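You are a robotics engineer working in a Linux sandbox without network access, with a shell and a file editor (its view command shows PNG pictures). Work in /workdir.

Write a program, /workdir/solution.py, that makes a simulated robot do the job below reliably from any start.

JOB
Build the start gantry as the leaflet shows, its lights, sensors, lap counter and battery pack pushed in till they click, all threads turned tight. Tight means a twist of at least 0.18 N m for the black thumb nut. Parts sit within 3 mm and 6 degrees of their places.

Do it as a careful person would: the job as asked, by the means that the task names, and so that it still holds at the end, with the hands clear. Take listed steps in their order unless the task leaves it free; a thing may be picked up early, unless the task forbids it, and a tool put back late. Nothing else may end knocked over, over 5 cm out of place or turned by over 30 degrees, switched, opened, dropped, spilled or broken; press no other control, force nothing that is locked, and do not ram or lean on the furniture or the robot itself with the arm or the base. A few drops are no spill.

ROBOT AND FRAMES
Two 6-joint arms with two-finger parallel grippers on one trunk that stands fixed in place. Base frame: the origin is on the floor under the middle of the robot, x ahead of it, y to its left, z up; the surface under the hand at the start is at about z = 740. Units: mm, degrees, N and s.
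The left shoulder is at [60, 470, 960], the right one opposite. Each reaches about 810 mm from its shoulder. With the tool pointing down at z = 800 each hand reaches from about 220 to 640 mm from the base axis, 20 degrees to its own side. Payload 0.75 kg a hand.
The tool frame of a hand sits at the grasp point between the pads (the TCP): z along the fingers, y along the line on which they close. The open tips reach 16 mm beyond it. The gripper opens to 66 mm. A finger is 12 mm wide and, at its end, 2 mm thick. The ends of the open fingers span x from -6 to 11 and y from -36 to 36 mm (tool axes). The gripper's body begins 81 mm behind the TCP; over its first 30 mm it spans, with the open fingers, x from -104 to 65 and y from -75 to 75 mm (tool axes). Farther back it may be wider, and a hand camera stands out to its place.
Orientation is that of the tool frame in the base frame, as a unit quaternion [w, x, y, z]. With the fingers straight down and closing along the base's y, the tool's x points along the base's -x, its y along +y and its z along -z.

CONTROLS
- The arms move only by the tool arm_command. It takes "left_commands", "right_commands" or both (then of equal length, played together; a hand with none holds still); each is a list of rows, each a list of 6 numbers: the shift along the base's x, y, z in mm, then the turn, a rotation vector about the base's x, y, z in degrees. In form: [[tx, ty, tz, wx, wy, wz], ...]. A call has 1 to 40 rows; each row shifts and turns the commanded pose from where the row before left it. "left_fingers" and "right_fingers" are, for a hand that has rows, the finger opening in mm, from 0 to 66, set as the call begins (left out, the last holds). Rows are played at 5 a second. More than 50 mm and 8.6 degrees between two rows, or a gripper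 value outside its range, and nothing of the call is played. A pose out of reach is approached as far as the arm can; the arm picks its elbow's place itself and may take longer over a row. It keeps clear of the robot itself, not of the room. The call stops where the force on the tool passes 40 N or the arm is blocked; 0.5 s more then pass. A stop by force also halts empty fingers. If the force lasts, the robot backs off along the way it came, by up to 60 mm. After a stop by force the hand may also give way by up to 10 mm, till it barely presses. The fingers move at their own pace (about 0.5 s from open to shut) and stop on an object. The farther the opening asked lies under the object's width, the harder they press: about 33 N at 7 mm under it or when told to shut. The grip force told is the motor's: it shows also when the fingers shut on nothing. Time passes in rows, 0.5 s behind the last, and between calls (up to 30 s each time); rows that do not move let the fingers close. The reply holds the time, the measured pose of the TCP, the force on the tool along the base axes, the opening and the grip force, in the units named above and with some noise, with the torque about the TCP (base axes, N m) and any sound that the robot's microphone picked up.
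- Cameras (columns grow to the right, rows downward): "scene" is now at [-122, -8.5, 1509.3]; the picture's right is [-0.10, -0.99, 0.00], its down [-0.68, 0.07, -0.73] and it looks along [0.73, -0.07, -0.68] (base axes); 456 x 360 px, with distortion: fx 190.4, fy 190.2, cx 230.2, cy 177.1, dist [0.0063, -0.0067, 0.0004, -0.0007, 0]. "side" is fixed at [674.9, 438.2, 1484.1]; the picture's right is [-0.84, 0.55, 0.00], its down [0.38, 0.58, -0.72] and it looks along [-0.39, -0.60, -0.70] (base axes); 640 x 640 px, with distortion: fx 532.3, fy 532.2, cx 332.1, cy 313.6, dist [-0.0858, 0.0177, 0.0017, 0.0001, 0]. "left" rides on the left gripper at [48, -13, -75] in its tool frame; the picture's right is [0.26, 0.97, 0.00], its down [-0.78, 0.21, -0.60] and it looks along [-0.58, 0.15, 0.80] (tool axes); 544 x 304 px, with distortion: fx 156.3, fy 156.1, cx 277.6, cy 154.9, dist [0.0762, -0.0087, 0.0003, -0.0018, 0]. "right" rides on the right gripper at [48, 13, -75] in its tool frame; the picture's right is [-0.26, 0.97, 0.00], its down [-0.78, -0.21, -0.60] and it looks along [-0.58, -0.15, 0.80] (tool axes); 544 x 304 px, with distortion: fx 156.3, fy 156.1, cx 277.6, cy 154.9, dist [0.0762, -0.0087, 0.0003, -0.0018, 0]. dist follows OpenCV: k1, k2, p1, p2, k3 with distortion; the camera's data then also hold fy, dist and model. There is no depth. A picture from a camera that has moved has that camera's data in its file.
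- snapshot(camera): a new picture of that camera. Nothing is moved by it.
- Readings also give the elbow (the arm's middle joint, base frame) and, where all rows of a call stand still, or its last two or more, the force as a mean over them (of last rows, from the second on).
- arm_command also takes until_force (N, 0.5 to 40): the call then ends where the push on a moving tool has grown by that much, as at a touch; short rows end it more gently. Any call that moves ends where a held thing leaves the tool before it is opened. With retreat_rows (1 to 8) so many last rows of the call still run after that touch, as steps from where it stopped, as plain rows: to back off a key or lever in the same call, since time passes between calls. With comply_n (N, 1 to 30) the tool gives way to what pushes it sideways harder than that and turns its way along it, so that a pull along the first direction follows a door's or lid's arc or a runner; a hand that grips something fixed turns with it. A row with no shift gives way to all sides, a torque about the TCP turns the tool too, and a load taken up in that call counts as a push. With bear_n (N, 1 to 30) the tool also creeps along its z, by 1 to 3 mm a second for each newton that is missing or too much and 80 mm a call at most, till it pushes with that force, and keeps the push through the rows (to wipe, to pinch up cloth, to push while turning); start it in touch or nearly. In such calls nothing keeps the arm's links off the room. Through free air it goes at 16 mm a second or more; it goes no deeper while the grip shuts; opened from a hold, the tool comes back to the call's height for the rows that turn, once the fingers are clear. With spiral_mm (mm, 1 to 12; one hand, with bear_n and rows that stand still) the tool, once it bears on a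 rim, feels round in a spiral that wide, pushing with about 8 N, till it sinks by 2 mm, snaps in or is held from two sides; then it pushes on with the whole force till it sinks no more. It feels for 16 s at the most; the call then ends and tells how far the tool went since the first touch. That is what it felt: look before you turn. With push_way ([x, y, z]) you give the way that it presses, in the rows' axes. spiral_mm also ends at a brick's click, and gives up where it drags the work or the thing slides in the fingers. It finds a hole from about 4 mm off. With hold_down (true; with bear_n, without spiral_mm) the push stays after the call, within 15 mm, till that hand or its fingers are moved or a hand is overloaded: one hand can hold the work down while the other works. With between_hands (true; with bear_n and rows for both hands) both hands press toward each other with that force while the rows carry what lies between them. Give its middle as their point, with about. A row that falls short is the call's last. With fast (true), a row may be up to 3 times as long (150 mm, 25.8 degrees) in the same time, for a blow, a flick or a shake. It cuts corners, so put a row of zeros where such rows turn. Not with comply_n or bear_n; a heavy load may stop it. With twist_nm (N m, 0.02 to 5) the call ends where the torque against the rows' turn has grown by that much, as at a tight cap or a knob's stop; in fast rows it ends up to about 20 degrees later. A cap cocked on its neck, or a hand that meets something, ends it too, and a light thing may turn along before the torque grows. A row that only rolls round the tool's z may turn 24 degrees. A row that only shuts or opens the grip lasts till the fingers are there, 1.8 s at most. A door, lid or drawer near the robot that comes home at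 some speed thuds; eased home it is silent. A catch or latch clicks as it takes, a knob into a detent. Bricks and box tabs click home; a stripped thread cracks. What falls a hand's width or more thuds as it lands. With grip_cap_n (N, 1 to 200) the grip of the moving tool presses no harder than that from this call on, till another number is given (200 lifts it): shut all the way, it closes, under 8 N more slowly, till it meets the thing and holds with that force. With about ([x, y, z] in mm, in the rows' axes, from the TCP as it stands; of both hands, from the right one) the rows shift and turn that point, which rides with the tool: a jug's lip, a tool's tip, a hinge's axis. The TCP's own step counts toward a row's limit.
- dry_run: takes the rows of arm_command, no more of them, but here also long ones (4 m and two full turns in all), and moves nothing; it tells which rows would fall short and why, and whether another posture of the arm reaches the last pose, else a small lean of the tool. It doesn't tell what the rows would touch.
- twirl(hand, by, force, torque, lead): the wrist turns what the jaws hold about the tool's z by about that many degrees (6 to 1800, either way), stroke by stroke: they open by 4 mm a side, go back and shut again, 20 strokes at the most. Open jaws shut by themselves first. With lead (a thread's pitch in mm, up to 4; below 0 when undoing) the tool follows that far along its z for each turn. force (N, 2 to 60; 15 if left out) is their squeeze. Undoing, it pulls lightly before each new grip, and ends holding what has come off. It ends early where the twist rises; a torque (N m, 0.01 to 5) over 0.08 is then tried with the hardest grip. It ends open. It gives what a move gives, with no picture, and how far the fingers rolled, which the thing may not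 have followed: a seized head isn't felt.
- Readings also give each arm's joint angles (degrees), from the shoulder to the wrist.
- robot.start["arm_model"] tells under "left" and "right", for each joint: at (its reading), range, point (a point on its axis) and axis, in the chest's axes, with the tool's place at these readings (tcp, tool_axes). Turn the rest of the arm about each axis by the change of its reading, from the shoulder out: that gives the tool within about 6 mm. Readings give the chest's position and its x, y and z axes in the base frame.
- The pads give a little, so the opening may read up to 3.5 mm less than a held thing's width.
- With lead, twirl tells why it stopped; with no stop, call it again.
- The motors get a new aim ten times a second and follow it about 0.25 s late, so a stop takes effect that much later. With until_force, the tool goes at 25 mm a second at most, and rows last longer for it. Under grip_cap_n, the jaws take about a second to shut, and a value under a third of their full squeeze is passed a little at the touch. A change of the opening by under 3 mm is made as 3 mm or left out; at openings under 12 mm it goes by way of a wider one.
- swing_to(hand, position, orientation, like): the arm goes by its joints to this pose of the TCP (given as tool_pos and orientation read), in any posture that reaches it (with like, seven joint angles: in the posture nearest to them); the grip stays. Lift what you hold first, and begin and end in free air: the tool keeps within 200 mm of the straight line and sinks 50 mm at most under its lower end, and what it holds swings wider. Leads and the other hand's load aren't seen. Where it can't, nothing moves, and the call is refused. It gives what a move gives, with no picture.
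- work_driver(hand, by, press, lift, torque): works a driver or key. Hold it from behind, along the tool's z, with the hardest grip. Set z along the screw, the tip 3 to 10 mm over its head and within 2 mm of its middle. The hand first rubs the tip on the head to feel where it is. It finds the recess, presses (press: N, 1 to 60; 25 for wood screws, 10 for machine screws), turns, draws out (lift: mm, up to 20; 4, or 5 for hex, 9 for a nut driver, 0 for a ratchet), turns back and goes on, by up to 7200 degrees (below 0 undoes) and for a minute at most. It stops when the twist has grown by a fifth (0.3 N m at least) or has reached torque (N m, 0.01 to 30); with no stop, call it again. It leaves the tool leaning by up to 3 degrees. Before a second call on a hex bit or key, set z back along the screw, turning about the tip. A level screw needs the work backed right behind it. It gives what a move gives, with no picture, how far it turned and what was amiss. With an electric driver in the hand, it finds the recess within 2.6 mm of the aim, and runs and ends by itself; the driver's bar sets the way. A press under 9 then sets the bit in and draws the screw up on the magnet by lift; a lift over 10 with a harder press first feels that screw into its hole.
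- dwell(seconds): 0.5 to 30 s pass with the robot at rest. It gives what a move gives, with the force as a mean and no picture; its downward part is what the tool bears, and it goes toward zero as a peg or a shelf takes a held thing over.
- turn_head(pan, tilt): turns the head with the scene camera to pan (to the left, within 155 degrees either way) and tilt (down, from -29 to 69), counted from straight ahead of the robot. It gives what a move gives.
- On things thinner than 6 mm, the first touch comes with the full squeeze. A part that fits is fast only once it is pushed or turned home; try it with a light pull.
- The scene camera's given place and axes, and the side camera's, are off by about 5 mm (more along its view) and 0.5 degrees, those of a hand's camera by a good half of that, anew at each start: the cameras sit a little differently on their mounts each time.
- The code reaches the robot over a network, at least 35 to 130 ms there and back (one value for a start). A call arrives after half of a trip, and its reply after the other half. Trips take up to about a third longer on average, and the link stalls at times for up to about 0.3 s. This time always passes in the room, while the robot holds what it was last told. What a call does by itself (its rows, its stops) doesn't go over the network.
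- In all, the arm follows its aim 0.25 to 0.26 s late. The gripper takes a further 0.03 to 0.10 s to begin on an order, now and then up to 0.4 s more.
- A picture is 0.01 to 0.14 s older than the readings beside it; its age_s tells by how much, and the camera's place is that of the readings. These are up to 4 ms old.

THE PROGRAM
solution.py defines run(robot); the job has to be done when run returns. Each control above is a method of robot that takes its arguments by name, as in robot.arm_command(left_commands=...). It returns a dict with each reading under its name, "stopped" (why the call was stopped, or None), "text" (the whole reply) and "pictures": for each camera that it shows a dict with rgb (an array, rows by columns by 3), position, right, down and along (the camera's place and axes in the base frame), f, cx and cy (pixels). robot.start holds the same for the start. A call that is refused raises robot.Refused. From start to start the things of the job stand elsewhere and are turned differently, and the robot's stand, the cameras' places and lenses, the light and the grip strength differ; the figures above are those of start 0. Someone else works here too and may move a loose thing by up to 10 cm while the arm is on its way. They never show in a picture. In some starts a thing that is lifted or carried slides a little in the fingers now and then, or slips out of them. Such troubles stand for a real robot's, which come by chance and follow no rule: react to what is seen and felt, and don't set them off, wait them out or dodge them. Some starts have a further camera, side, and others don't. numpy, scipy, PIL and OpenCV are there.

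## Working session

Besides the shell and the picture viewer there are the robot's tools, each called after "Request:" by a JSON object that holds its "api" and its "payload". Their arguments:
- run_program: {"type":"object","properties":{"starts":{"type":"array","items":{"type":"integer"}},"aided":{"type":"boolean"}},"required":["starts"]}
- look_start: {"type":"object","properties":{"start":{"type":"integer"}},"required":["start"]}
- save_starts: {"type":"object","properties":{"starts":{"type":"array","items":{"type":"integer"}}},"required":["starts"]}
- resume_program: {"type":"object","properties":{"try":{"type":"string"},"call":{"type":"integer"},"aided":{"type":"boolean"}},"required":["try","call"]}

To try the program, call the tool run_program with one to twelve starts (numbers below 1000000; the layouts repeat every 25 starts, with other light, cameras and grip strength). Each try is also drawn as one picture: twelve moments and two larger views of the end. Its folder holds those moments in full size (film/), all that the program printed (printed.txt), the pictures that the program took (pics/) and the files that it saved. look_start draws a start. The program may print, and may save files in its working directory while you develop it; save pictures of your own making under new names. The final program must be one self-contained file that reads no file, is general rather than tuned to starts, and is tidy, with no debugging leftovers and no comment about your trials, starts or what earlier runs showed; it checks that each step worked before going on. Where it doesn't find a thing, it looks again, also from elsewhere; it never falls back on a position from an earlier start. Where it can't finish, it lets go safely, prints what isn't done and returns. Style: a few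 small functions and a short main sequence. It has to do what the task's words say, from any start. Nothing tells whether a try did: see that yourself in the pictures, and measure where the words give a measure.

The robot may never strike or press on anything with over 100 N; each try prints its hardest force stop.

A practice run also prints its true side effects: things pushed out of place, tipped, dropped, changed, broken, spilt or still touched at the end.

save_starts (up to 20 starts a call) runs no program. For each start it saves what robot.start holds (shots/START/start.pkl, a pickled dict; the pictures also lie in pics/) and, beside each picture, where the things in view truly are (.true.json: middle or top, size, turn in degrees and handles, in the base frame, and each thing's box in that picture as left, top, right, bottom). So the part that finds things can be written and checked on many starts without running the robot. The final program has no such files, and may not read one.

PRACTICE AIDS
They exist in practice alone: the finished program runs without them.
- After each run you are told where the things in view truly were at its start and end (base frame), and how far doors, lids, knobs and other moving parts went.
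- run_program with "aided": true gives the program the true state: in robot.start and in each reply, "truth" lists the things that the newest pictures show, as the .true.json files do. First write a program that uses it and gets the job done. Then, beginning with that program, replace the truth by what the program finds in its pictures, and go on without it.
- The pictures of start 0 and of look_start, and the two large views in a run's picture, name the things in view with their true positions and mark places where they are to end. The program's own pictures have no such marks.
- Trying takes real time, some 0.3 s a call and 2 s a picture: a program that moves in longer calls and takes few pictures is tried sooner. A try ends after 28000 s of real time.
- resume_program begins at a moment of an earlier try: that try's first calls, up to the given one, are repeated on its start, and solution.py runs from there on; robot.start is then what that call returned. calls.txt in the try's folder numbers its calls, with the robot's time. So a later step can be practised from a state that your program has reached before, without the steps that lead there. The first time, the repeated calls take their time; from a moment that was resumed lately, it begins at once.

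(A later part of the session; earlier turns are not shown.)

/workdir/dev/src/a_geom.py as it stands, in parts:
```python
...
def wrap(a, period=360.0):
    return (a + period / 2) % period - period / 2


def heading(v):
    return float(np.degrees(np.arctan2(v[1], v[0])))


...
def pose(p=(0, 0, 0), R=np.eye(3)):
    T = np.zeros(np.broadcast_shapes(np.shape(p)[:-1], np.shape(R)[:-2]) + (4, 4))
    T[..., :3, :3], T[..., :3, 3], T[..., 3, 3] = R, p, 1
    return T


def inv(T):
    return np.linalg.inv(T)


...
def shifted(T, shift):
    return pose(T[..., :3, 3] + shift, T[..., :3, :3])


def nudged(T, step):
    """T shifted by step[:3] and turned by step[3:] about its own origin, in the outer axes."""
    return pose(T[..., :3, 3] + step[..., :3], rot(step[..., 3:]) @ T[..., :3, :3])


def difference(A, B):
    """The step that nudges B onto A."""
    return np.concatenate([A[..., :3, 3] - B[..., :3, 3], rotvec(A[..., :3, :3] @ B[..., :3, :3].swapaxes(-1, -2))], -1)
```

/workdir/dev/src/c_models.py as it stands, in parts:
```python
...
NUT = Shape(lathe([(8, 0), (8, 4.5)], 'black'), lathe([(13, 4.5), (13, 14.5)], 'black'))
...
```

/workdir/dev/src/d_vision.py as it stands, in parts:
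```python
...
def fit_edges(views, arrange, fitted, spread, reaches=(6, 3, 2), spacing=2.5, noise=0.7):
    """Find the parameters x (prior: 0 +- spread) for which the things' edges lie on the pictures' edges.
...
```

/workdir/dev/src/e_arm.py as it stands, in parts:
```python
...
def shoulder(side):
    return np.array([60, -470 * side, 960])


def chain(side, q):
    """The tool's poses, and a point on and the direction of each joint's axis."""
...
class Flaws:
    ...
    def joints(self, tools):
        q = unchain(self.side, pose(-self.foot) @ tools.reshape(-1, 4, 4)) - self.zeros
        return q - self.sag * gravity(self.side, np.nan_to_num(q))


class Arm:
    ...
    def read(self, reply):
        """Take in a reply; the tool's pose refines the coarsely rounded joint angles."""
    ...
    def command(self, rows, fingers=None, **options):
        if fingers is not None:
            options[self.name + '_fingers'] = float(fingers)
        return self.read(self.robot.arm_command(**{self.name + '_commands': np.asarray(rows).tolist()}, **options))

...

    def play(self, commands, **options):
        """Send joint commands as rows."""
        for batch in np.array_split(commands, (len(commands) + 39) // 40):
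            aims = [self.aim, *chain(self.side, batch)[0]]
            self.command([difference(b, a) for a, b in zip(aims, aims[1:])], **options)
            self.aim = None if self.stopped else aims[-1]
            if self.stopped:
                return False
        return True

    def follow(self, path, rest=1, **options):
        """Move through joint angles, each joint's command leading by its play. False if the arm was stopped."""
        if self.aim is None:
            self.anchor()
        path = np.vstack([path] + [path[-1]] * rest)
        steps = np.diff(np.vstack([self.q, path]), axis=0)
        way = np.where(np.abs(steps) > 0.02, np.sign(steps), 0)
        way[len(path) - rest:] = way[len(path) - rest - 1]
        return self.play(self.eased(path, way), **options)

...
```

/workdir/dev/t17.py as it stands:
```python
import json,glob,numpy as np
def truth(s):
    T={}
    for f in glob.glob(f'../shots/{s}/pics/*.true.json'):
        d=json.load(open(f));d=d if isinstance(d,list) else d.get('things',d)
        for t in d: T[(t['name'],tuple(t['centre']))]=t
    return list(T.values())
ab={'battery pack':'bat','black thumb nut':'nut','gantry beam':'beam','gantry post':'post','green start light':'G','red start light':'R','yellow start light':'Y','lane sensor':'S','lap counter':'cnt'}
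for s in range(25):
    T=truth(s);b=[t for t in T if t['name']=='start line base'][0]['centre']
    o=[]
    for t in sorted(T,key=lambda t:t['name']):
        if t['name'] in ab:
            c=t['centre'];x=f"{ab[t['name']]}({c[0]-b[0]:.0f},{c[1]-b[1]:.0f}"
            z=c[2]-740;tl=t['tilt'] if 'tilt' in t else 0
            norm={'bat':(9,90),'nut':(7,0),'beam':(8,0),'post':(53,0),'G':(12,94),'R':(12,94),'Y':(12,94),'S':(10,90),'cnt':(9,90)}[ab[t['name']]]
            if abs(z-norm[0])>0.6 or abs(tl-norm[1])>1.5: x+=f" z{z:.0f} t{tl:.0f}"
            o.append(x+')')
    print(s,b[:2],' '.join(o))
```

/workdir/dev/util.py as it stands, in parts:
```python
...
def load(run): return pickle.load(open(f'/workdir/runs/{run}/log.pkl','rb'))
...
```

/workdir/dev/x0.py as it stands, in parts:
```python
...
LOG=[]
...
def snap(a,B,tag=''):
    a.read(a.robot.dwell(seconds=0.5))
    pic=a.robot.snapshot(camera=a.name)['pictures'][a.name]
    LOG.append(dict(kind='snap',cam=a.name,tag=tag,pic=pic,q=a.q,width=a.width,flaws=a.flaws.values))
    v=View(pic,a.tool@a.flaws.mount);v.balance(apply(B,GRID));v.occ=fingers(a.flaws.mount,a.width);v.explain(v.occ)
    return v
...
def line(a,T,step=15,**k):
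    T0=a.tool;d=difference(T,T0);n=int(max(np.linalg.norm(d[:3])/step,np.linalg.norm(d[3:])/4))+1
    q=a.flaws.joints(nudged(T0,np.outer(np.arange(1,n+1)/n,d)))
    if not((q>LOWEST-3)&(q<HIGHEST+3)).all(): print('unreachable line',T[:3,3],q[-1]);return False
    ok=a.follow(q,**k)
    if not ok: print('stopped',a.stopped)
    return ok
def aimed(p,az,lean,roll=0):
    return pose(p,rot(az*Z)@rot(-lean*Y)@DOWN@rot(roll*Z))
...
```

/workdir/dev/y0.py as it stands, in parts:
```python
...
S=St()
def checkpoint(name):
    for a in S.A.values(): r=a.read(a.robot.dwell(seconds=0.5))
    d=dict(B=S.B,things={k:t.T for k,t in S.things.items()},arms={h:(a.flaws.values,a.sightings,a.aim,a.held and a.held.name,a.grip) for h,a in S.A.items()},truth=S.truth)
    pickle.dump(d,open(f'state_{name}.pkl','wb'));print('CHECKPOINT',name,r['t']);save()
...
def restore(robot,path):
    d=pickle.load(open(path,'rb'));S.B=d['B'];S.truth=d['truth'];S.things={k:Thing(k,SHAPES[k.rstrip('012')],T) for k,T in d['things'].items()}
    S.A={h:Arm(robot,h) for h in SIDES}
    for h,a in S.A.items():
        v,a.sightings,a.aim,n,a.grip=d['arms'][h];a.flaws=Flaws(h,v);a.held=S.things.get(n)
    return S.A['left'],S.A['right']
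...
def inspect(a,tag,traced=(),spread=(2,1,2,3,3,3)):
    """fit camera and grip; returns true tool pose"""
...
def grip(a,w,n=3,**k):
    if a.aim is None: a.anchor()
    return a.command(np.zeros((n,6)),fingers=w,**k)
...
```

```bash
cd /workdir/dev; cat y1.py y3.py yz.py build.sh util.py lib.py sh.py; python t17.py | head -150
```

```text
def post(a,name,c,y):
    az=heading(c-shoulder(a.side))
    vs=[approach_view(a,c-20*level(az+d),az+d,150) for d in(-25,25)]
    t=find(name,vs,c,[0]);yaw=heading(t.T[:3,0]);yaw=az+wrap(yaw-az,90)
    t.T=pose([*t.T[:2,3],740],rot(yaw*Z));T=aimed(t.T[:3,3]+62*Z,yaw,0);T=shifted(T,-3.5*T[:3,0])
    go(a,shifted(T,90*Z));pick(a,t,T,22);line(a,shifted(T,70*Z))
    goal=S.B@pose([25,y,31]);az=heading(goal[:3,3]-shoulder(a.side));goal=goal@pose(R=rot(90*round(az/90)*Z))
    go(a,shifted(goal@inv(a.grip),35*Z))
    bias=hover(a,goal,'post')
    lower(a,bias,goal,(-12,-27),12)
    show(a,a.command(np.zeros((5,6)),bear_n=12),'bear');a.aim=None
    T=inspect(a,'in');print('  part',difference(T@a.grip,goal))
    release(a,T@inv(a.tool));t.T=shifted(goal,-25*Z);line(a,shifted(a.tool,60*Z));inspect(a,'after',[name]);line(a,shifted(a.tool,40*Z))
def beam(a):
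    c=get('gantry beam')[0]
    vs=[approach_view(a,c+d*Y,az,130) for d,az in((40,90),(-30,-20))]
    t=find('beam',vs,c,[0]);yaw=heading(t.T[:3,0]);t.T=pose([*t.T[:2,3],740],rot(yaw*Z))
    T=aimed(t.T[:3,3]+19*Z,yaw+90,0);T=shifted(T,-4*T[:3,0]);go(a,shifted(T,90*Z));pick(a,t,T,32,52);line(a,shifted(T,135*Z))
    goal=S.B@pose([25,0,118]);line(a,shifted(goal@inv(a.grip),15*Z))
    bias=hover(a,goal,'beam',['post0','post1']);checkpoint('beam_hover')
    lower(a,bias,goal,(-8,-14,-22,-33),10)
    T=inspect(a,'beam low',['post0','post1']);print('  part',difference(T@a.grip,goal))
def run(robot):
    l,r=fresh(robot);checkpoint('cal')
    P=sorted(get('gantry post'),key=lambda c:c[1])
    post(r,'post0',P[0],-150);park(r)
    post(l,'post1',P[1],150);park(l);checkpoint('posts')
    beam(r);checkpoint('beam')
def main(robot):
    l,r=restore(robot,'/workdir/runs/009_start43/state_beam.pkl');r.aim=None
    release(r);S.things['beam'].T=S.B@pose([25,0,86]);line(r,shifted(r.tool,60*Z));inspect(r,'beam after',['beam','post0']);park(r)
    a=l;c=sorted(get('black thumb nut'),key=lambda c:c[0])[0];az=heading(c-shoulder(a.side))
    vs=[approach_view(a,c-10*level(az+d),az+d,70) for d in(-25,25)]
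    t=find('nut0',vs,c,[0]);t.T=pose([*t.T[:2,3],740],rot(az*Z));T=aimed(t.T[:3,3]+18.5*Z,az,0);T=shifted(T,-4.5*T[:3,0])
    go(a,shifted(T,90*Z));pick(a,t,T,26);line(a,shifted(T,150*Z))
    goal=S.B@pose([25,150,116]);goal=goal@pose(R=rot(heading(goal[:3,3]-shoulder(a.side))*Z))
    go(a,shifted(goal@inv(a.grip),25*Z))
    bias,want,trim=hover(a,goal,'nut',['beam','post1']);checkpoint('nut_hover')
    for dz,f in((3,0),(5,0),(6,2),(6,5)):
        sink(a,shifted(want,-(dz-2)*Z),2,trim,f);print('  sink',dz,f,'F',a.force,difference(bias@a.tool@a.grip,goal))
    T=inspect(a,'nut on',['beam']);print('  part',difference(T@a.grip,goal));checkpoint('nut_on')
    for i in range(4):
        rr=a.read(robot.twirl(hand=a.name,by=1500,lead=1.0,force=15,torque=0.25));a.aim=None;show(a,rr,'twirl')
        T=inspect(a,'twirled',['beam'],(2,1,4,3,3,3));print('  part',difference(T@a.grip,goal))
        if rr['stopped']: break
    checkpoint('nut')
def run(robot):
    try: main(robot)
    finally: save()
#!/bin/bash
# build.sh [experiment files...]
cd /workdir/dev; cat src/[a-h]_*.py "$@" > ../solution.py; python -m py_compile ../solution.py
import pickle,cv2,numpy as np
def load(run): return pickle.load(open(f'/workdir/runs/{run}/log.pkl','rb'))
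def snaps(L,tag=None): return [e for e in L if e['kind']=='snap' and (tag is None or e['tag']==tag)]
def mont(ims,cols,path,k=1,labels=None):
    ims=[cv2.resize(np.ascontiguousarray(i),None,fx=k,fy=k,interpolation=cv2.INTER_CUBIC) for i in ims]
    H=max(i.shape[0] for i in ims);W=max(i.shape[1] for i in ims)
    rows=(len(ims)+cols-1)//cols
    M=np.zeros((rows*H,cols*W,3),np.uint8)
    for n,i in enumerate(ims):
        y,x=n//cols*H,n%cols*W
        M[y:y+i.shape[0],x:x+i.shape[1]]=i
        cv2.putText(M,str(labels[n] if labels else n),(x+3,y+14),0,0.5,(255,0,255),1)
    cv2.imwrite(path,M[:,:,::-1])
from kin import *
np.set_printoptions(precision=2,suppress=True,linewidth=170)
def camRt(p): return np.array([p['right'],p['down'],p['along']]).T, np.array(p['position'])
def K(p): return np.array([[p['f'],0,p['cx']],[0,p.get('fy',p['f']),p['cy']],[0,0,1]])
def proj(p,X,Rt=None):
    R,t=Rt or camRt(p)
    c=(np.asarray(X,float)-t)@R
    x=c[...,0]/c[...,2];y=c[...,1]/c[...,2];r2=x*x+y*y
    k1,k2,p1,p2,k3=p['dist']
    g=1+k1*r2+k2*r2*r2+k3*r2**3
    u=x*g+2*p1*x*y+p2*(r2+2*x*x);v=y*g+p1*(r2+2*y*y)+2*p2*x*y
    o=np.stack([u*p['f']+p['cx'],v*p.get('fy',p['f'])+p['cy']],-1)
    o[(c[...,2]<=1)|(r2>6)]=-1e4
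    return o
def ortho(p,x0,x1,y0,y1,z,res=0.5,Rt=None):
    xs=np.arange(x1,x0,-res);ys=np.arange(y1,y0,-res)
    X=np.stack(list(np.meshgrid(xs,ys,indexing='ij'))+[np.full((len(xs),len(ys)),z)],-1)
    m=proj(p,X,Rt).astype(np.float32)
    return cv2.remap(p['rgb'],m[...,0],m[...,1],cv2.INTER_CUBIC)
def plot(panels,cols,path,W=320,H=260):
    """panels: list of (title,[(x,y,colour,line)])"""
    ims=[]
    for title,series in panels:
        im=np.full((H,W,3),255,np.uint8);xs=np.concatenate([s[0] for s in series]);ys=np.concatenate([s[1] for s in series])
        x0,x1,y0,y1=xs.min(),xs.max()+1e-9,ys.min(),ys.max()+1e-9
        f=lambda x,y:np.c_[30+(np.asarray(x)-x0)/(x1-x0)*(W-40),H-20-(np.asarray(y)-y0)/(y1-y0)*(H-45)].round().astype(np.int32)
        if y0<0<y1: cv2.polylines(im,[f([x0,x1],[0,0])],False,(200,200,200))
        if x0<0<x1: cv2.polylines(im,[f([0,0],[y0,y1])],False,(200,200,200))
        for x,y,c,l in series:
            P=f(x,y)
            if l: cv2.polylines(im,[P],False,c,1,cv2.LINE_AA)
            for p in P: cv2.circle(im,tuple(int(k) for k in p),2,c,-1)
        for t,p in(('%.2f'%y1,(0,32)),('%.2f'%y0,(0,H-22)),('%.2f'%x0,(25,H-4)),('%.2f'%x1,(W-45,H-4)),(title,(70,14))): cv2.putText(im,t,p,0,0.4,(0,0,0),1)
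        ims.append(im)
    mont(ims,cols,path,labels=['']*len(ims))
import glob as _g
for _f in sorted(_g.glob('/workdir/dev/src/[a-f]_*.py')): exec(compile(open(_f).read(),_f,'exec'))
import pickle
from util import load,snaps,mont,ortho,q6
import kin
np.set_printoptions(precision=2,suppress=True,linewidth=170)
def draw(view,things,fitted,k=3,boxx=None,spacing=1.5):
    im=cv2.resize(np.clip(view.rgb,0,255).astype(np.uint8),None,fx=k,fy=k,interpolation=cv2.INTER_CUBIC)
    for w in fitted:
        _,px,_,_=outline(view,things,w,spacing)
        for u,v in (px+0.5)*k-0.5: cv2.circle(im,(int(round(u*8)),int(round(v*8))),6,(255,0,255),-1,cv2.LINE_AA,3)
    if boxx is not None:
        x0,y0,x1,y1=[int(max(0,b)*k) for b in boxx]; im=im[y0:y1,x0:x1]
    return im
def toolpose(r,h): return pose(r[h+'_tool_pos'],kin.q2R(r[h+'_orientation']))
from lib import *
import sys
SHAPES=dict(base=BASE,post=POST,beam=BEAM,nut=NUT,sensor=SENSOR,counter=COUNTER,battery=BATTERY,**LIGHTS)
def pics(run,sel,k=2,cols=2,over=True,crop=None,out='../v/a.png'):
    S=snaps(load(run));ims=[];lab=[]
    print([(i,e['tag']) for i,e in enumerate(S) if e['tag']!='cal'])
    for i in sel:
        e=S[i];v=View(e['pic']);th=[(SHAPES[n.rstrip('012')],T) for n,T in e.get('scene',[])];n=len(th)
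        th+=[(FINGERS[s],T) for s,T in zip((-1,1),e.get('occ',[]))]
        ims.append(draw(v,th,range(n) if over else [],k,crop,spacing=3));lab.append(f"{i} {e['tag']}")
    mont(ims,cols,out,labels=lab)
if __name__=='__main__':
    pics(sys.argv[1],eval(sys.argv[2]),**eval('dict(%s)'%(sys.argv[3] if len(sys.argv)>3 else '')))
0 [485.0, -115.0] bat(44,-247) nut(-123,299) nut(-65,211) beam(-161,70) post(-87,127) post(2,255) G(27,-362) S(27,-423) S(-137,-155) cnt(-29,-367) R(-84,-368) Y(-197,-374)
1 [435.0, -65.0] bat(-166,-181) nut(-40,387) nut(-167,365) beam(-173,43) post(-34,254) post(16,313) G(-168,-260) S(-57,-366) S(-181,-369) cnt(-7,-249 z29 t0) R(-6,-388) Y(52,-272)
2 [435.0, -65.0] bat(-185,-178) nut(98,239) nut(-146,327) beam(-106,-2) post(-37,210) post(-82,310) G(-29,-403) S(38,-387) S(-162,-269) cnt(-152,-376 z23 t0) R(-200,-133) Y(-79,-412)
3 [535.0, -65.0] bat(-175,-35) nut(-162,275) nut(-160,382) beam(-113,68) post(41,271) post(-49,344) G(-197,-163) S(-202,-295) S(-31,-265 z23 t0) cnt(61,-244) R(-96,-387) Y(-174,-388)
4 [435.0, -65.0] bat(-141,-401) nut(-135,318) nut(93,358) beam(-175,34) post(51,204) post(105,285) G(-8,-240 z26 t6) S(-110,4) S(-17,-439) cnt(-191,-261) R(-172,-443) Y(21,-373)
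5 [435.0, -65.0] bat(-66,-427) nut(90,199) nut(-20,228) beam(-123,-11) post(-120,222) post(-81,295) G(-162,-276) S(-200,-235) S(-91,-374 z9 t79) cnt(-7,-249 z29 t0) R(-34,-365) Y(11,-378)
6 [435.0, -65.0] bat(-194,-370) nut(-62,255) nut(-100,346) beam(-114,-22) post(105,188) post(-14,323) G(35,-209) S(-166,-252) S(-198,-55) cnt(54,-310) R(-159,-405) Y(-183,-165)
7 [385.0, -65.0] bat(-17,-422) nut(-57,213) nut(-44,311) beam(-157,87) post(112,166) post(32,350) G(-57,-373) S(-118,-123) S(58,-342) cnt(36,-222 z12 t97)
8 [485.0, -65.0] bat(42,-203) nut(56,252) nut(-124,235) beam(-176,31) post(-104,129) post(-38,221) G(-187,-301) S(-70,-453) S(-185,-181) cnt(38,-325 z11 t85) R(-14,-382) Y(-66,-376)
9 [435.0, -65.0] bat(40,-262 z11 t87) nut(-29,341) nut(13,271) beam(-136,40) post(101,193) post(88,289) G(-82,-413) S(-106,-175) S(20,-334 z14 t90) cnt(-192,-200) R(-62,-380) Y(-138,-381)
10 [435.0, -65.0] bat(41,-417) nut(-135,198) nut(185,260) beam(-168,-4) post(91,207) post(-105,284) G(-192,-250) S(48,-340) S(-36,-384) cnt(46,-266 z11 t90) R(-165,-384) Y(-85,-420)
11 [435.0, -115.0] bat(-9,-400) nut(-168,291) nut(16,300) beam(-144,-42) post(-117,208) post(-114,309) G(-91,-404) S(137,37) S(61,-317) cnt(50,-219 z11 t90) R(-119,-356) Y(-180,-266)
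12 [435.0, -65.0] bat(51,-244) nut(-40,286) nut(10,338) beam(-116,-30) post(-102,254) post(49,266) G(-158,-243) S(-144,172) S(-50,-424) cnt(-30,-271 z26 t24) R(-166,-346) Y(4,-414)
13 [435.0, -65.0] bat(-173,-159) nut(-78,296) nut(54,237) beam(-167,64) post(-62,214) post(96,340) G(-26,-227 z26 t32) S(46,-311) S(61,-232) cnt(-186,-353) R(29,-384) Y(-47,-384)
14 [485.0, -65.0] bat(-61,-413) nut(-187,291) nut(4,211) beam(-143,45) post(112,202) post(13,329) G(-176,-263) S(-166,-347) S(7,-408) cnt(-189,-191) R(-21,-198) Y(37,-256)
15 [435.0, -65.0] bat(-191,-223) nut(-35,226) nut(-149,252) beam(-126,19) post(93,231) post(-83,239) G(56,-386) S(-9,-476) S(-185,85) cnt(34,-310 z12 t93) R(-56,-368) Y(-33,-423)
16 [435.0, -65.0] bat(57,-315) nut(147,214) nut(-100,310) beam(-107,98) post(111,262) post(-18,334) G(-60,-304 z33 t0) S(-180,-86) S(-169,-205) cnt(34,-219 z12 t88) R(-9,-385) Y(9,-291 z16 t94)
17 [435.0, -65.0] bat(46,-205) nut(-6,264) nut(-56,327) beam(-141,40) post(58,209) post(100,316) G(-203,-340) S(-181,-401) S(-50,-440) cnt(-184,-243) R(67,-290) Y(-125,-169)
18 [435.0, -65.0] bat(-168,-137) nut(149,213) nut(40,333) beam(-92,6) post(-140,112) post(-34,247) G(-62,-364) S(-186,-387) S(20,-376) cnt(46,-268 z11 t87) R(-154,-261) Y(-33,-416)
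19 [535.0, -65.0] bat(-185,-173) nut(-65,388) nut(-166,93) beam(-102,38) post(-11,223) post(112,291) G(-61,-361) S(-203,30) S(-192,-14) cnt(-103,-426) R(54,-354) Y(3,-196)
20 [485.0, -115.0] bat(51,-291) nut(75,383) nut(-47,288) beam(-158,3) post(-16,240) post(55,216) G(49,-242) S(-96,-398) S(-24,-321 z14 t90) cnt(-177,-246) R(21,-384) Y(-25,-192)
21 [435.0, -65.0] bat(-185,-340) nut(-6,340) nut(-148,367) beam(-147,125) post(132,238) post(96,312) G(-106,-399) S(24,-327) S(67,-261) cnt(-14,-359 z12 t89) R(-73,-374) Y(-193,-204)
22 [485.0, -115.0] bat(-187,-316) nut(-8,325) nut(4,240) beam(-103,17) post(92,156) post(105,298) G(-187,98) S(-177,-183) S(-25,-204 z14 t90) cnt(-97,-409) R(8,-378) Y(19,-329 z16 t111)
23 [435.0, -65.0] bat(-134,-408) nut(-140,5) nut(0,216) beam(-132,217) post(98,221) post(14,270) G(-180,-245) S(34,-403) S(-135,-156) cnt(32,-243 z12 t95) R(-75,-417) Y(57,-315)
24 [435.0, -65.0] bat(32,-281 z11 t95) nut(104,236) nut(-4,292) beam(-115,31) post(-52,278) post(56,345) G(-197,-86) S(-100,-405) S(16,-382) cnt(20,-206 z13 t90) R(-16,-309 z16 t94) Y(-28,-256 z25 t21)
```

View /workdir/start0/pics/000_side.png

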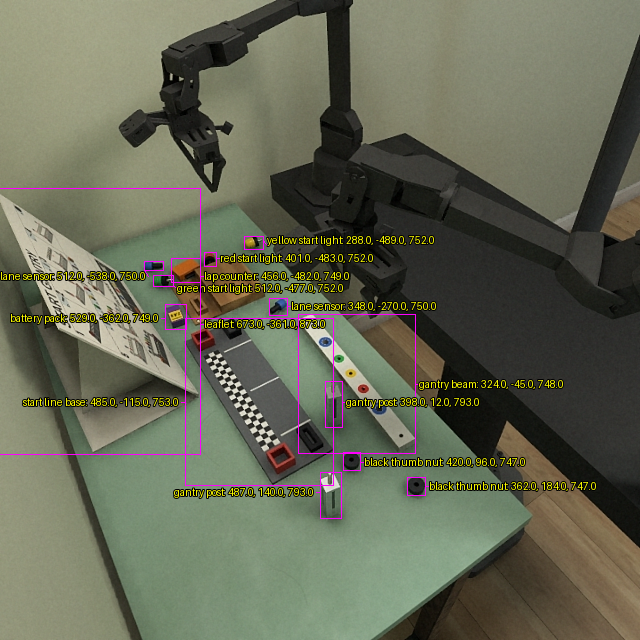

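View /workdir/start0/pics/000_scene.png

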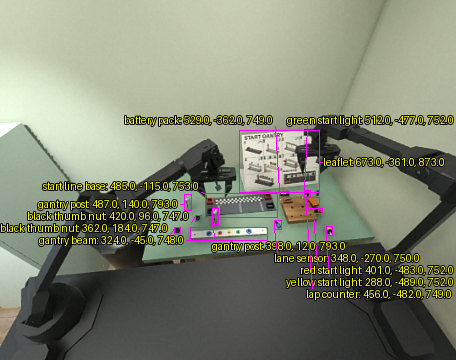

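```bash
cd /workdir; ls -t v | head -50; ls shots | head -40; cat runs/014_start43/printed.txt | head -80; ls runs/014_start43 runs/014_start43/film
```

```text
a.png
b.png
side2.png
side1.png
side0.png
c.png
truth.txt
0
1
10
11
12
13
14
15
16
17
18
19
2
20
21
22
23
24
3
4
5
6
7
8
9
   open stop None F [-2.3 -2.9 -1.7] M [0.06, -0.16, 0.01] w 47.9 0.0 tool [ 24.49   5.21 105.06]
 inspect beam after tool [ 1.02  0.81 -0.27 -0.23  0.4   0.1 ] grip [0. 0. 0. 0. 0. 0.] [[106.0, 0.92], [0.0, 0.0], [273.0, 0.9]]
find nut0 [ 0.55 -0.05 -0.12] tilt 2.1 yaw 165.5 [103.     0.86]
  pick res [-1.23 -0.11  0.4  -0.13 -0.02  0.13]
   shut stop None F [ 1.8 -1.2  3.8] M [0.16, 0.21, -0.01] w 24.1 33.4 tool [ 45.73 330.94  17.52]
 inspect nut tool [ 0.97  0.06 -0.23  0.09  0.51 -0.  ] grip [-0.53  0.39  1.13 -0.34 -0.2   0.27] [[40.0, 0.98], [342.0, 0.75], [9.0, 0.22], [39.0, 0.69]]
  hover 0 res [-0.03 -0.45  0.78  0.2  -0.58  0.08] [ 0.65 -0.13 -0.33] err [ 2.15  0.12 -1.93  0.53  0.2  -0.42]
 inspect nut tool [ 1.29  0.05 -0.5  -0.03  0.59 -0.  ] grip [-0.05  0.07  0.1   0.01 -0.02 -0.01] [[42.0, 0.98], [352.0, 0.78], [9.0, 0.22], [36.0, 0.86]]
  hover 1 res [ 0.05  0.17 -0.24  0.14  0.12  0.15] [0.39 0.94 0.43] err [ 0.62  1.12 -0.37 -0.02 -0.02 -0.11]
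 inspect nut tool [ 1.11  0.   -0.34 -0.    0.57 -0.02] grip [-0.09  0.03  0.14  0.07 -0.1  -0.03] [[45.0, 0.93], [354.0, 0.75], [9.0, 0.33], [36.0, 0.86]]
  hover 2 res [ 0.14  0.11 -0.37 -0.1   0.45  0.25] [ 0.82  0.59 -0.82] err [ 0.59  0.6  -1.15 -0.25 -0.08 -0.08]
 inspect nut tool [ 1.02  0.12 -0.58  0.06  0.6   0.01] grip [-0.03  0.01  0.06  0.08 -0.06 -0.01] [[43.0, 0.95], [354.0, 0.77], [11.0, 0.55], [35.0, 0.86]]
  hover 3 res [ 0.05  0.01  0.05  0.12 -0.1  -0.37] [0.57 0.76 0.36] err [ 0.38  0.88 -0.31  0.11 -0.    0.44]
CHECKPOINT nut_hover 338.8
  sink 3 0 F [ 1.7 -1.5  2.7] [ 0.56  0.5  -2.72  0.09 -0.01  0.43]
  sink 5 0 F [ 3.4 -1.8  2.7] [-0.1   1.04 -5.68  0.2   0.06  0.37]
  sink 6 2 F [-5.2  5.   5.7] [ 0.12  0.47 -6.66 -0.05  0.06  0.54]
  sink 6 5 F [ 6.9 -5.6 10.9] [ 0.67  0.04 -6.76 -0.19 -0.13  0.53]
 inspect nut on tool [ 1.29 -0.28 -0.3   0.12  0.77 -0.06] grip [-0.01  0.03  0.06  0.22 -0.01 -0.07] [[42.0, 0.86], [361.0, 0.77], [39.0, 0.77]]
  part [ 0.79 -0.25 -7.32 -0.3   0.2   0.53]
CHECKPOINT nut_on 346.9
   twirl stop the arm has no room for the strokes F [ 1.6 -0.4  0.2] M [0.07, 0.0, 0.03] w 24.8 16.1 tool [ 26.12 149.23 123.37]
     | fingers rolled: 205.0 strokes: 6 stopped: the arm has no room for the strokes
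t: 391.6
left_tool_pos: [462.0, 83.5, 863.2]
left_orientation: [-0.013, 0.989, -0.144, -0.003]
left_force: [1.6, -0.4, 0.2]
left_moment: [0.07, 0.0, 0.03]
left_grip_width: 24.8
left_grip_force: 16.1
left_joint angles: [44.2, 49.0, 0.0, 50.3, -1.0, 81.7, -152.3]
left_elbow: [250.0, 284.9, 1111.9]
right_tool_pos: [297.0, -333.0, 982.0]
right_orientation: [-0.031, 0.051, 0.998, 0.01]
right_force: [1.1, 0.3, -0.4]
right_moment: [0.01, 0.01, 0.04]
right_grip_width: 47.9
right_grip_force: 0.0
right_joint angles: [28.0, -12.4, 0.0, 118.8, 2.9, 76.1, 32.9]
right_elbow: [55.1, -473.0, 1266.1]
chest position: [-0.0, -0.1, 959.9]
chest axes: [[1.0, 0.0, 0.0], [0.0, 1.0, 0.0], [0.0, 0.0, 1.0]]
head pan, tilt: [-6.0, 47.8]
fingers rolled: 205.0
strokes: 6
stopped: the arm has no room for the strokes
 inspect twirled tool [-0.12  0.42 -1.64 -0.25  0.24  0.04] grip [-0.17  0.57  1.01 -0.38  0.15  0.38] [[47.0, 0.26], [417.0, 0.86], [157.0, 0.59]]
  part [   4.44   -2.55  -14.42   -1.96    1.06 -152.83]
CHECKPOINT nut 395.7
runs/014_start43:
calls.txt
film
film.png
log.pkl
pics
printed.txt
solution.py
state_nut.pkl
state_nut_hover.pkl
state_nut_on.pkl

runs/014_start43/film:
00_0s.png
01_16s.png
02_51s.png
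03_73s.png
04_99s.png
05_121s.png
06_152s.png
07_183s.png
08_216s.png
09_255s.png
10_314s.png
11_396s.png
```

```bash
cd /workdir; tail -22 runs/014_start43/calls.txt | cut -c1-150; python - <<'E'
import json,glob
for s in (0,1,9,13):
    f=sorted(glob.glob(f'/workdir/shots/{s}/pics/*scene.true.json'))[0]
    d=json.load(open(f))
    for t in (d if isinstance(d,list) else d['things']):
        if s==0 or t['name'] in('battery pack','black thumb nut','lap counter'): print(s,{k:v for k,v in t.items() if k!='box'})
E
```

```text
201 329.6 s arm_command
202 330.8 s dwell
203 330.9 s snapshot
204 332.7 s arm_command
205 334.7 s arm_command
206 335.9 s dwell
207 335.9 s snapshot
208 337.7 s dwell
209 338.8 s dwell
210 339.9 s arm_command
211 340.9 s arm_command
212 341.9 s arm_command
213 342.9 s arm_command
214 344.0 s dwell
215 344.1 s snapshot
216 345.8 s dwell
217 346.9 s dwell
218 391.6 s twirl
219 392.7 s dwell
220 392.8 s snapshot
221 394.6 s dwell
222 395.7 s dwell
0 {'name': 'gantry beam', 'centre': [324.0, -45.0, 748.0], 'size': [332.0, 32.0, 16.0], 'yaw': -92.0, 'tilt': 0, 'foot_top_z': [740.0, 756.0]}
0 {'name': 'gantry post', 'centre': [398.0, 12.0, 793.0], 'size': [22.0, 22.0, 106.0], 'yaw': -108.0, 'tilt': 0, 'foot_top_z': [740.0, 846.0]}
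0 {'name': 'gantry post', 'centre': [487.0, 140.0, 793.0], 'size': [22.0, 22.0, 106.0], 'yaw': -100.0, 'tilt': 0, 'foot_top_z': [740.0, 846.0]}
0 {'name': 'black thumb nut', 'centre': [362.0, 184.0, 747.0], 'size': [26.0, 26.0, 15.0], 'yaw': 1.0, 'tilt': 0, 'foot_top_z': [740.0, 755.0]}
0 {'name': 'black thumb nut', 'centre': [420.0, 96.0, 747.0], 'size': [26.0, 26.0, 15.0], 'yaw': -172.0, 'tilt': 0, 'foot_top_z': [740.0, 755.0]}
0 {'name': 'lane sensor', 'centre': [512.0, -538.0, 750.0], 'size': [20.0, 20.0, 38.0], 'yaw': 150.0, 'tilt': 90, 'foot_top_z': [740.0, 760.0]}
0 {'name': 'lane sensor', 'centre': [348.0, -270.0, 750.0], 'size': [20.0, 20.0, 38.0], 'yaw': 15.0, 'tilt': 90, 'foot_top_z': [740.0, 760.0]}
0 {'name': 'red start light', 'centre': [401.0, -483.0, 752.0], 'size': [24.0, 24.0, 44.0], 'yaw': -39.0, 'tilt': 94, 'foot_top_z': [736.0, 767.0]}
0 {'name': 'yellow start light', 'centre': [288.0, -489.0, 752.0], 'size': [24.0, 24.0, 44.0], 'yaw': -80.0, 'tilt': 94, 'foot_top_z': [736.0, 767.0]}
0 {'name': 'green start light', 'centre': [512.0, -477.0, 752.0], 'size': [24.0, 24.0, 44.0], 'yaw': -106.0, 'tilt': 94, 'foot_top_z': [736.0, 767.0]}
0 {'name': 'lap counter', 'centre': [456.0, -482.0, 749.0], 'size': [54.0, 18.0, 46.0], 'yaw': 10.0, 'tilt': 90, 'foot_top_z': [740.0, 758.0]}
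0 {'name': 'battery pack', 'centre': [529.0, -362.0, 749.0], 'size': [26.0, 18.0, 48.0], 'yaw': 173.0, 'tilt': 90, 'foot_top_z': [740.0, 757.0]}
0 {'name': 'start line base', 'centre': [485.0, -115.0, 753.0], 'size': [350.0, 110.0, 26.0], 'yaw': -90.0, 'tilt': 0, 'foot_top_z': [740.0, 766.0]}
0 {'name': 'leaflet', 'centre': [673.0, -361.0, 873.0], 'size': [420.0, 193.0, 265.0], 'yaw': -87.0, 'tilt': 0, 'foot_top_z': [740.0, 1005.0]}
1 {'name': 'black thumb nut', 'centre': [395.0, 322.0, 747.0], 'size': [26.0, 26.0, 15.0], 'yaw': 41.0, 'tilt': 0, 'foot_top_z': [740.0, 755.0]}
1 {'name': 'black thumb nut', 'centre': [268.0, 300.0, 747.0], 'size': [26.0, 26.0, 15.0], 'yaw': 126.0, 'tilt': 0, 'foot_top_z': [740.0, 755.0]}
1 {'name': 'lap counter', 'centre': [428.0, -314.0, 769.0], 'size': [54.0, 18.0, 46.0], 'yaw': -90.0, 'tilt': 0, 'foot_top_z': [746.0, 792.0]}
1 {'name': 'battery pack', 'centre': [269.0, -246.0, 749.0], 'size': [26.0, 18.0, 48.0], 'yaw': -24.0, 'tilt': 90, 'foot_top_z': [740.0, 757.0]}
9 {'name': 'black thumb nut', 'centre': [406.0, 276.0, 747.0], 'size': [26.0, 26.0, 15.0], 'yaw': 62.0, 'tilt': 0, 'foot_top_z': [740.0, 755.0]}
9 {'name': 'black thumb nut', 'centre': [448.0, 206.0, 747.0], 'size': [26.0, 26.0, 15.0], 'yaw': -87.0, 'tilt': 0, 'foot_top_z': [740.0, 755.0]}
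9 {'name': 'lap counter', 'centre': [243.0, -265.0, 749.0], 'size': [54.0, 18.0, 46.0], 'yaw': 91.0, 'tilt': 90, 'foot_top_z': [740.0, 758.0]}
9 {'name': 'battery pack', 'centre': [475.0, -327.0, 751.0], 'size': [26.0, 18.0, 48.0], 'yaw': -33.0, 'tilt': 87, 'foot_top_z': [740.0, 762.0]}
13 {'name': 'black thumb nut', 'centre': [357.0, 231.0, 747.0], 'size': [26.0, 26.0, 15.0], 'yaw': 26.0, 'tilt': 0, 'foot_top_z': [740.0, 755.0]}
13 {'name': 'black thumb nut', 'centre': [489.0, 172.0, 747.0], 'size': [26.0, 26.0, 15.0], 'yaw': -120.0, 'tilt': 0, 'foot_top_z': [740.0, 755.0]}
13 {'name': 'lap counter', 'centre': [249.0, -418.0, 749.0], 'size': [54.0, 18.0, 46.0], 'yaw': 84.0, 'tilt': 90, 'foot_top_z': [740.0, 758.0]}
13 {'name': 'battery pack', 'centre': [262.0, -224.0, 749.0], 'size': [26.0, 18.0, 48.0], 'yaw': -4.0, 'tilt': 90, 'foot_top_z': [740.0, 757.0]}
```

View /workdir/runs/014_start43/film.png

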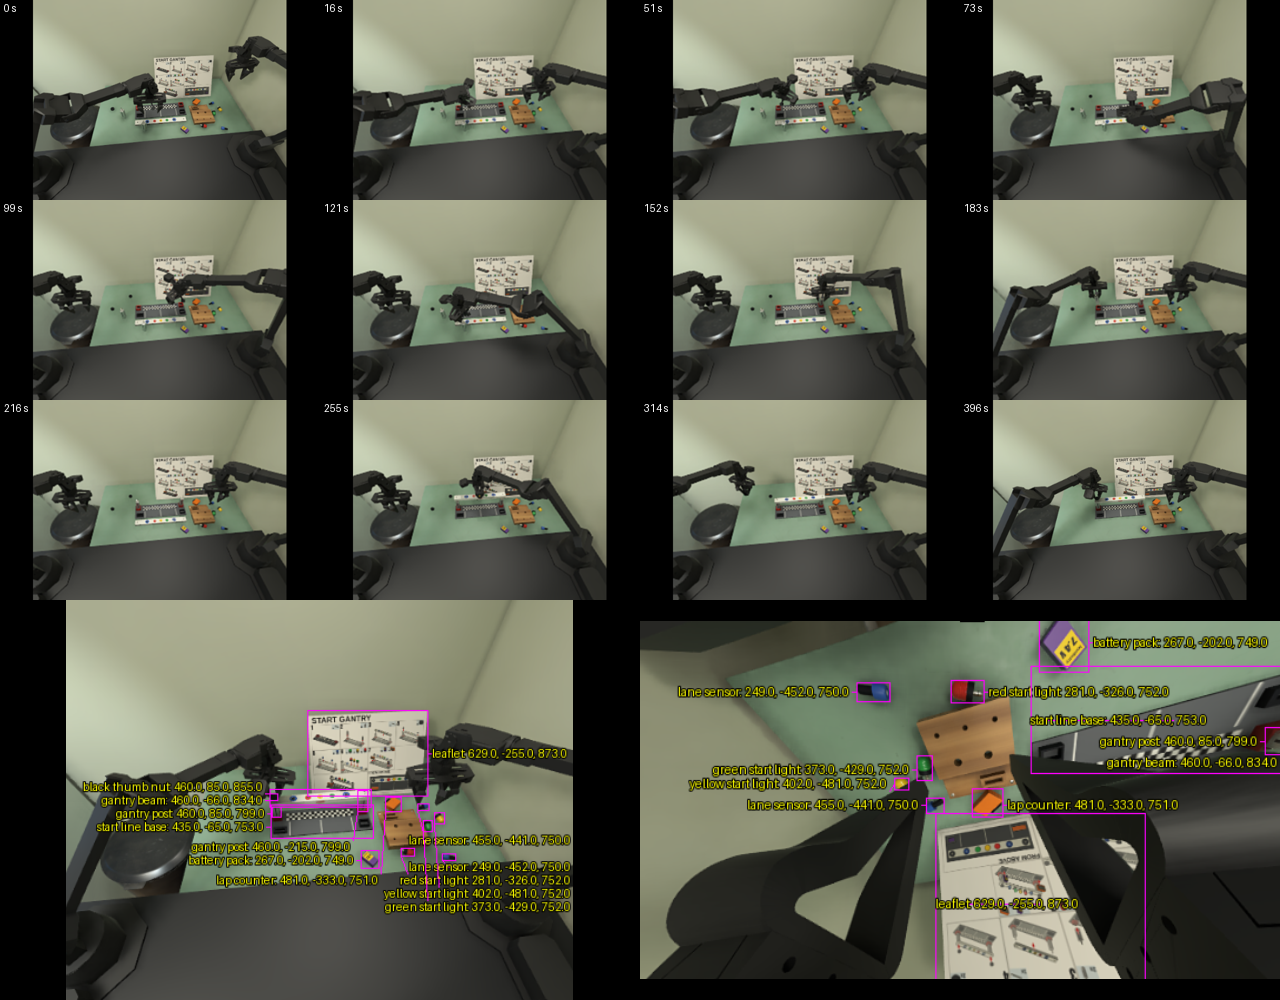

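```bash
cd /workdir/dev; cat > y4.py <<'E'
def main(robot):
    l,r=restore(robot,'/workdir/runs/014_start43/state_nut_on.pkl');a=l
    T=inspect(a,'nut on',['beam']);bias=T@inv(a.tool);c=S.B[:3,3]+[25,150,0];az=heading(c-shoulder(a.side))
    z=T[2,3]-740;print('z',z,a.q)
    def tool(yaw,z):
        P=aimed(c+z*Z,az+yaw,0);return inv(bias)@shifted(P,-2*P[:3,0])
    def turn(y0,y1,z0,z1,step=8,**k):
        n=int(abs(y1-y0)/step)+1
        q=a.flaws.joints(np.array([tool(y,zz) for y,zz in zip(np.linspace(y0,y1,n+1)[1:],np.linspace(z0,z1,n+1)[1:])]))
        return a.follow(q,**k)
    yaw=0;total=0
    for i in range(12):
        grip(a,36,2);turn(yaw,130,z,z)
        rr=grip(a,0,6,grip_cap_n=15);m0=rr['left_moment'][2]
        ok=turn(130,-130,z-0.5,z-1.2,twist_nm=0.15)
        yaw=wrap(heading(-a.tool[:3,0])-az);total+=130-yaw;e=LOG[-1]
        print(i,'total %.0f'%total,'stop',a.stopped,'F',a.force,'M',m0,e['M'],'w',a.width,'tool',(bias@a.tool)[:3,3]-c,'t',e['t'])
        z=z-0.7
        if i%2==1 or not ok:
            grip(a,36,2);turn(yaw,0,z,z);yaw=0
            v=snap(a,S.B,'nutz');C=v.camera;N=S.B@pose([25,150,z-18.5])
            x,cov,n=fit_edges([v],lambda x:[[(NUT,inv(C)@shifted(N,x[:3]))]+v.occ],[0],[2,2,3],reaches=(5,3,2),spacing=2)
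            foot=(bias@shifted(N,x))[2,3]-740;print('   nut foot',foot,x,n)
        if not ok: break
    checkpoint('run_down')
    grip(a,0,6,grip_cap_n=200)
    for k in range(8):
        turn(yaw,yaw-4,z,z,step=2);yaw-=4;e=LOG[-1];print('  tight',yaw,wrap(heading(-a.tool[:3,0])-az),e['M'],a.force)
        if abs(e['M'][2])>0.3: break
    grip(a,40,3);line(a,shifted(a.tool,50*Z))
E
./build.sh x0.py y0.py y4.py yz.py
```

```text
(no output)
```

Request:
{"api": "resume_program", "payload": {"try": "014_start43", "call": 217, "aided": true}}

```text
start 43: the program crashed; ended at 406 s after 20 calls; force stops 0; side effects: none; picture: runs/015_start43/film.png
truly, at the start (base frame, mm): gantry beam middle [343.0, -59.0, 748.0], turned -90.0 degrees; gantry post middle [295.0, 47.0, 793.0], turned -119.0 degrees; gantry post middle [401.0, 182.0, 793.0], turned -103.0 degrees; black thumb nut middle [584.0, 148.0, 747.0], turned -108.0 degrees; black thumb nut middle [475.0, 268.0, 747.0], turned 168.0 degrees; lane sensor middle [249.0, -452.0, 750.0], turned -110.0 degrees; lane sensor middle [455.0, -441.0, 750.0], turned 107.0 degrees; red start light middle [281.0, -326.0, 752.0], turned 175.0 degrees; yellow start light middle [402.0, -481.0, 752.0], turned -94.0 degrees; green start light middle [373.0, -429.0, 752.0], turned -119.0 degrees; lap counter middle [481.0, -333.0, 751.0], turned -49.0 degrees; battery pack middle [267.0, -202.0, 749.0], turned 129.0 degrees; start line base middle [435.0, -65.0, 753.0], turned -90.0 degrees; leaflet middle [629.0, -255.0, 873.0], turned -90.0 degrees
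truly, at the end (base frame, mm): gantry beam middle [460.0, -64.0, 834.0], turned -90.0 degrees; gantry post middle [460.0, -215.0, 799.0], turned -180.0 degrees; gantry post middle [460.0, 85.0, 799.0], turned -91.0 degrees; black thumb nut middle [584.0, 148.0, 747.0], turned -108.0 degrees; black thumb nut middle [460.0, 85.0, 853.0], turned 95.0 degrees; lane sensor middle [249.0, -452.0, 750.0], turned -110.0 degrees; lane sensor middle [455.0, -441.0, 750.0], turned 107.0 degrees; red start light middle [281.0, -326.0, 752.0], turned 175.0 degrees; yellow start light middle [402.0, -481.0, 752.0], turned -94.0 degrees; green start light middle [373.0, -429.0, 752.0], turned -119.0 degrees; lap counter middle [481.0, -333.0, 751.0], turned -49.0 degrees; battery pack middle [267.0, -202.0, 749.0], turned 129.0 degrees; start line base middle [435.0, -65.0, 753.0], turned -90.0 degrees; leaflet middle [629.0, -255.0, 873.0], turned -90.0 degrees
truly, parts that move: pedal bin lid turns from 0 (shut) to 94 (open) degrees: -0 at the start, -0 to -0 on the way, -0 at the end
 inspect nut on tool [ 2.63 -1.89  0.72  0.96  1.24 -0.17] grip [ 0.05  0.01 -0.02 -0.16 -0.07 -0.05] [[43.0, 0.65], [347.0, 0.74], [53.0, 0.81]]
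z 126.06586123059526 [44.36 48.32 51.28 -1.11 80.55  0.6 ]
0 total 260 stop None F [ 2.7 -2.6  0.6] M -0.01 [-0.08 -0.24  0.01] w 25.1 tool [ -2.66  -0.59 124.  ] t 364.5
1 total 519 stop None F [ 8.3 -6.7  0.2] M 0.02 [0.12 0.1  0.03] w 24.8 tool [ -2.12  -1.01 122.81] t 382.9
   nut foot 105.82423018708391 [ 0.93 -0.88 -1.1 ] [[78.    0.86]]
2 total 778 stop None F [ 10.1 -10.6  -0.8] M 0.0 [0.16 0.21 0.07] w 25.1 tool [ -1.35  -1.11 121.14] t 404.9
Traceback (most recent call last):
  File "solution.py", line 812, in run
    try: main(robot)
         ~~~~^^^^^^^
  File "solution.py", line 793, in main
    grip(a,36,2);turn(yaw,130,z,z)
                 ~~~~^^^^^^^^^^^^^
  File "solution.py", line 790, in turn
    return a.follow(q,**k)
           ~~~~~~~~^^^^^^^
  File "solution.py", line 607, in follow
    return self.play(self.eased(path, way), **options)
           ~~~~~~~~~^^^^^^^^^^^^^^^^^^^^^^^^^^^^^^^^^^
  File "solution.py", line 593, in play
    self.command([difference(b, a) for a, b in zip(aims, aims[1:])], **options)
    ~~~~~~~~~~~~^^^^^^^^^^^^^^^^^^^^^^^^^^^^^^^^^^^^^^^^^^^^^^^^^^^^^^^^^^^^^^^
  File "solution.py", line 773, in _logged
    q0=a.q;r=_cmd(a,rows,fingers,**k);aim=a.aim
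             ~~~~^^^^^^^^^^^^^^^^^^^^
  File "solution.py", line 576, in command
    return self.read(self.robot.arm_command(**{self.name + '_commands': np.asarray(rows).tolist()}, **options))
                     ~~~~~~~~~~~~~~~~~~~~~~^^^^^^^^^^^^^^^^^^^^^^^^^^^^^^^^^^^^^^^^^^^^^^^^^^^^^^^^^^^^^^^^^^^
Refused: row 1 steps farther than a row can; nothing moved
```

```bash
cd /workdir/dev; python - <<'E'
s=open('src/e_arm.py').read()
old=s[s.index("    def play("):s.index("    def follow(")]
new='''    def play(self, commands, **options):
        """Send joint commands as rows, split where they are too long. False if the arm was stopped."""
        aims = [self.aim]
        for goal in chain(self.side, commands)[0]:
            step = difference(goal, aims[-1])
            parts = int(max(np.linalg.norm(step[:3]) / 45, np.linalg.norm(step[3:]) / 8.4)) + 1
            aims += list(nudged(aims[-1], np.outer(np.arange(1, parts + 1) / parts, step)))
        for first in range(0, len(aims) - 1, 40):
            batch = np.array(aims[first:first + 41])
            self.command(difference(batch[1:], batch[:-1]), **options)
            self.aim = None if self.stopped else batch[-1]
            if self.stopped:
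                return False
        return True

'''
open('src/e_arm.py','w').write(s.replace(old,new))
s=open('y4.py').read()
s=s.replace("bias=T@inv(a.tool);","bias=pose([1.2,-0.2,-0.3]);T=bias@a.tool;")
open('y4.py','w').write(s)
E
./build.sh x0.py y0.py y4.py yz.py
```

```text
(no output)
```

Request:
{"api": "resume_program", "payload": {"try": "014_start43", "call": 217, "aided": true}}

```text
start 43: the program ran to its end; ended at 557 s after 72 calls; force stops 0; side effects: none; picture: runs/016_start43/film.png
truly, at the start (base frame, mm): gantry beam middle [343.0, -59.0, 748.0], turned -90.0 degrees; gantry post middle [295.0, 47.0, 793.0], turned -119.0 degrees; gantry post middle [401.0, 182.0, 793.0], turned -103.0 degrees; black thumb nut middle [584.0, 148.0, 747.0], turned -108.0 degrees; black thumb nut middle [475.0, 268.0, 747.0], turned 168.0 degrees; lane sensor middle [249.0, -452.0, 750.0], turned -110.0 degrees; lane sensor middle [455.0, -441.0, 750.0], turned 107.0 degrees; red start light middle [281.0, -326.0, 752.0], turned 175.0 degrees; yellow start light middle [402.0, -481.0, 752.0], turned -94.0 degrees; green start light middle [373.0, -429.0, 752.0], turned -119.0 degrees; lap counter middle [481.0, -333.0, 751.0], turned -49.0 degrees; battery pack middle [267.0, -202.0, 749.0], turned 129.0 degrees; start line base middle [435.0, -65.0, 753.0], turned -90.0 degrees; leaflet middle [629.0, -255.0, 873.0], turned -90.0 degrees
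truly, at the end (base frame, mm): gantry beam middle [461.0, -65.0, 834.0], turned -90.0 degrees; gantry post middle [460.0, -215.0, 799.0], turned 180.0 degrees; gantry post middle [460.0, 85.0, 799.0], turned -92.0 degrees; black thumb nut middle [584.0, 148.0, 747.0], turned -108.0 degrees; black thumb nut middle [460.0, 85.0, 850.0], turned -141.0 degrees; lane sensor middle [249.0, -452.0, 750.0], turned -110.0 degrees; lane sensor middle [455.0, -441.0, 750.0], turned 107.0 degrees; red start light middle [281.0, -326.0, 752.0], turned 175.0 degrees; yellow start light middle [402.0, -481.0, 752.0], turned -94.0 degrees; green start light middle [373.0, -429.0, 752.0], turned -119.0 degrees; lap counter middle [481.0, -333.0, 751.0], turned -49.0 degrees; battery pack middle [267.0, -202.0, 749.0], turned 129.0 degrees; start line base middle [435.0, -65.0, 753.0], turned -90.0 degrees; leaflet middle [629.0, -255.0, 873.0], turned -90.0 degrees
 inspect nut on tool [ 2.68 -1.9   0.53  0.93  1.29 -0.15] grip [ 0.18  0.02 -0.16 -0.06 -0.14 -0.18] [[44.0, 0.61], [355.0, 0.72], [53.0, 0.81]]
z 125.04777303436924 [44.36 48.32 51.28 -1.11 80.55  0.6 ]
0 total 260 stop None F [ 1.6 -1.7  0.8] M -0.04 [-0.13 -0.23  0.05] w 24.8 tool [ -2.56  -0.26 123.83] t 368.1
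1 total 519 stop None F [ 10.8 -10.4  -0.2] M 0.01 [0.16 0.21 0.03] w 24.8 tool [ -1.27  -0.33 121.83] t 386.6
   nut foot 104.25583488130928 [ 0.86 -0.92 -0.59] [[76.    0.86]]
2 total 779 stop None F [ 5.4 -5.1 -0.8] M 0.03 [-0.07 -0.18  0.03] w 25.1 tool [ -1.01  -0.56 121.11] t 408.6
3 total 1038 stop None F [ 0.9 -1.4  0.8] M -0.01 [-0.19 -0.18  0.04] w 24.8 tool [ -1.92  -0.43 120.89] t 427.3
   nut foot 103.0206881451769 [ 1.17 -0.93 -0.43] [[79.    0.89]]
4 total 1298 stop None F [ 11.  -10.8  -0.4] M -0.01 [0.29 0.15 0.02] w 25.1 tool [ -1.15  -0.36 118.8 ] t 449.5
5 total 1557 stop None F [ 2.8 -2.3  0.5] M 0.01 [-0.08 -0.19  0.06] w 25.1 tool [ -1.5   -0.43 117.88] t 468.2
   nut foot 101.73397959581575 [ 0.86 -0.73 -0.31] [[76.    0.86]]
6 total 1816 stop None F [ 0.3  0.3 -4.2] M 0.01 [-0.17 -0.2   0.06] w 24.8 tool [ -1.36  -0.82 117.51] t 490.8
7 total 2075 stop None F [10.4 -9.9  1.6] M -0.03 [0.19 0.26 0.06] w 25.1 tool [ -0.98  -0.52 117.2 ] t 515.1
   nut foot 100.10423276039478 [ 0.83 -0.73 -0.54] [[78.    0.83]]
      || stopped in row 3 (left hand): the torque grew by the amount asked; the commanded pose is now the measured one
8 total 2076 stop stopped in row 3 (left hand): the torque grew by the amount asked; the commanded pose is now the measured one F [-1.4  2.1  0.1] M 0.03 [ 0.03 -0.03  0.08] w 32.3 tool [  1.89   2.8  116.92] t 530.5
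   nut foot 100.38048400092453 [ 1.27 -0.82  0.43] [[76.    0.84]]
CHECKPOINT run_down 540.2
  tight -4 -3.7166527614977554 [0.14 0.31 0.05] [ 7.1 -6.9  1.8]
  tight -8 -7.752563690090824 [0.15 0.24 0.03] [ 6.8 -7.5  2. ]
  tight -12 -11.631902448329555 [-0.16 -0.31 -0.02] [-4.6  4.8  0.3]
  tight -16 -15.668266577360015 [-0.12 -0.26  0.04] [-7.4  7.4 -0.4]
  tight -20 -19.414375400950945 [0.09 0.21 0.08] [ 2.6 -2.9  0.3]
  tight -24 -23.448508162504055 [0.14 0.23 0.08] [ 5.5 -6.3  0.7]
  tight -28 -27.37532614483348 [0.06 0.11 0.08] [ 2.4 -1.1  0.2]
  tight -32 -31.459949550785097 [0.01 0.15 0.01] [ 2.  -1.4 -0.1]
```

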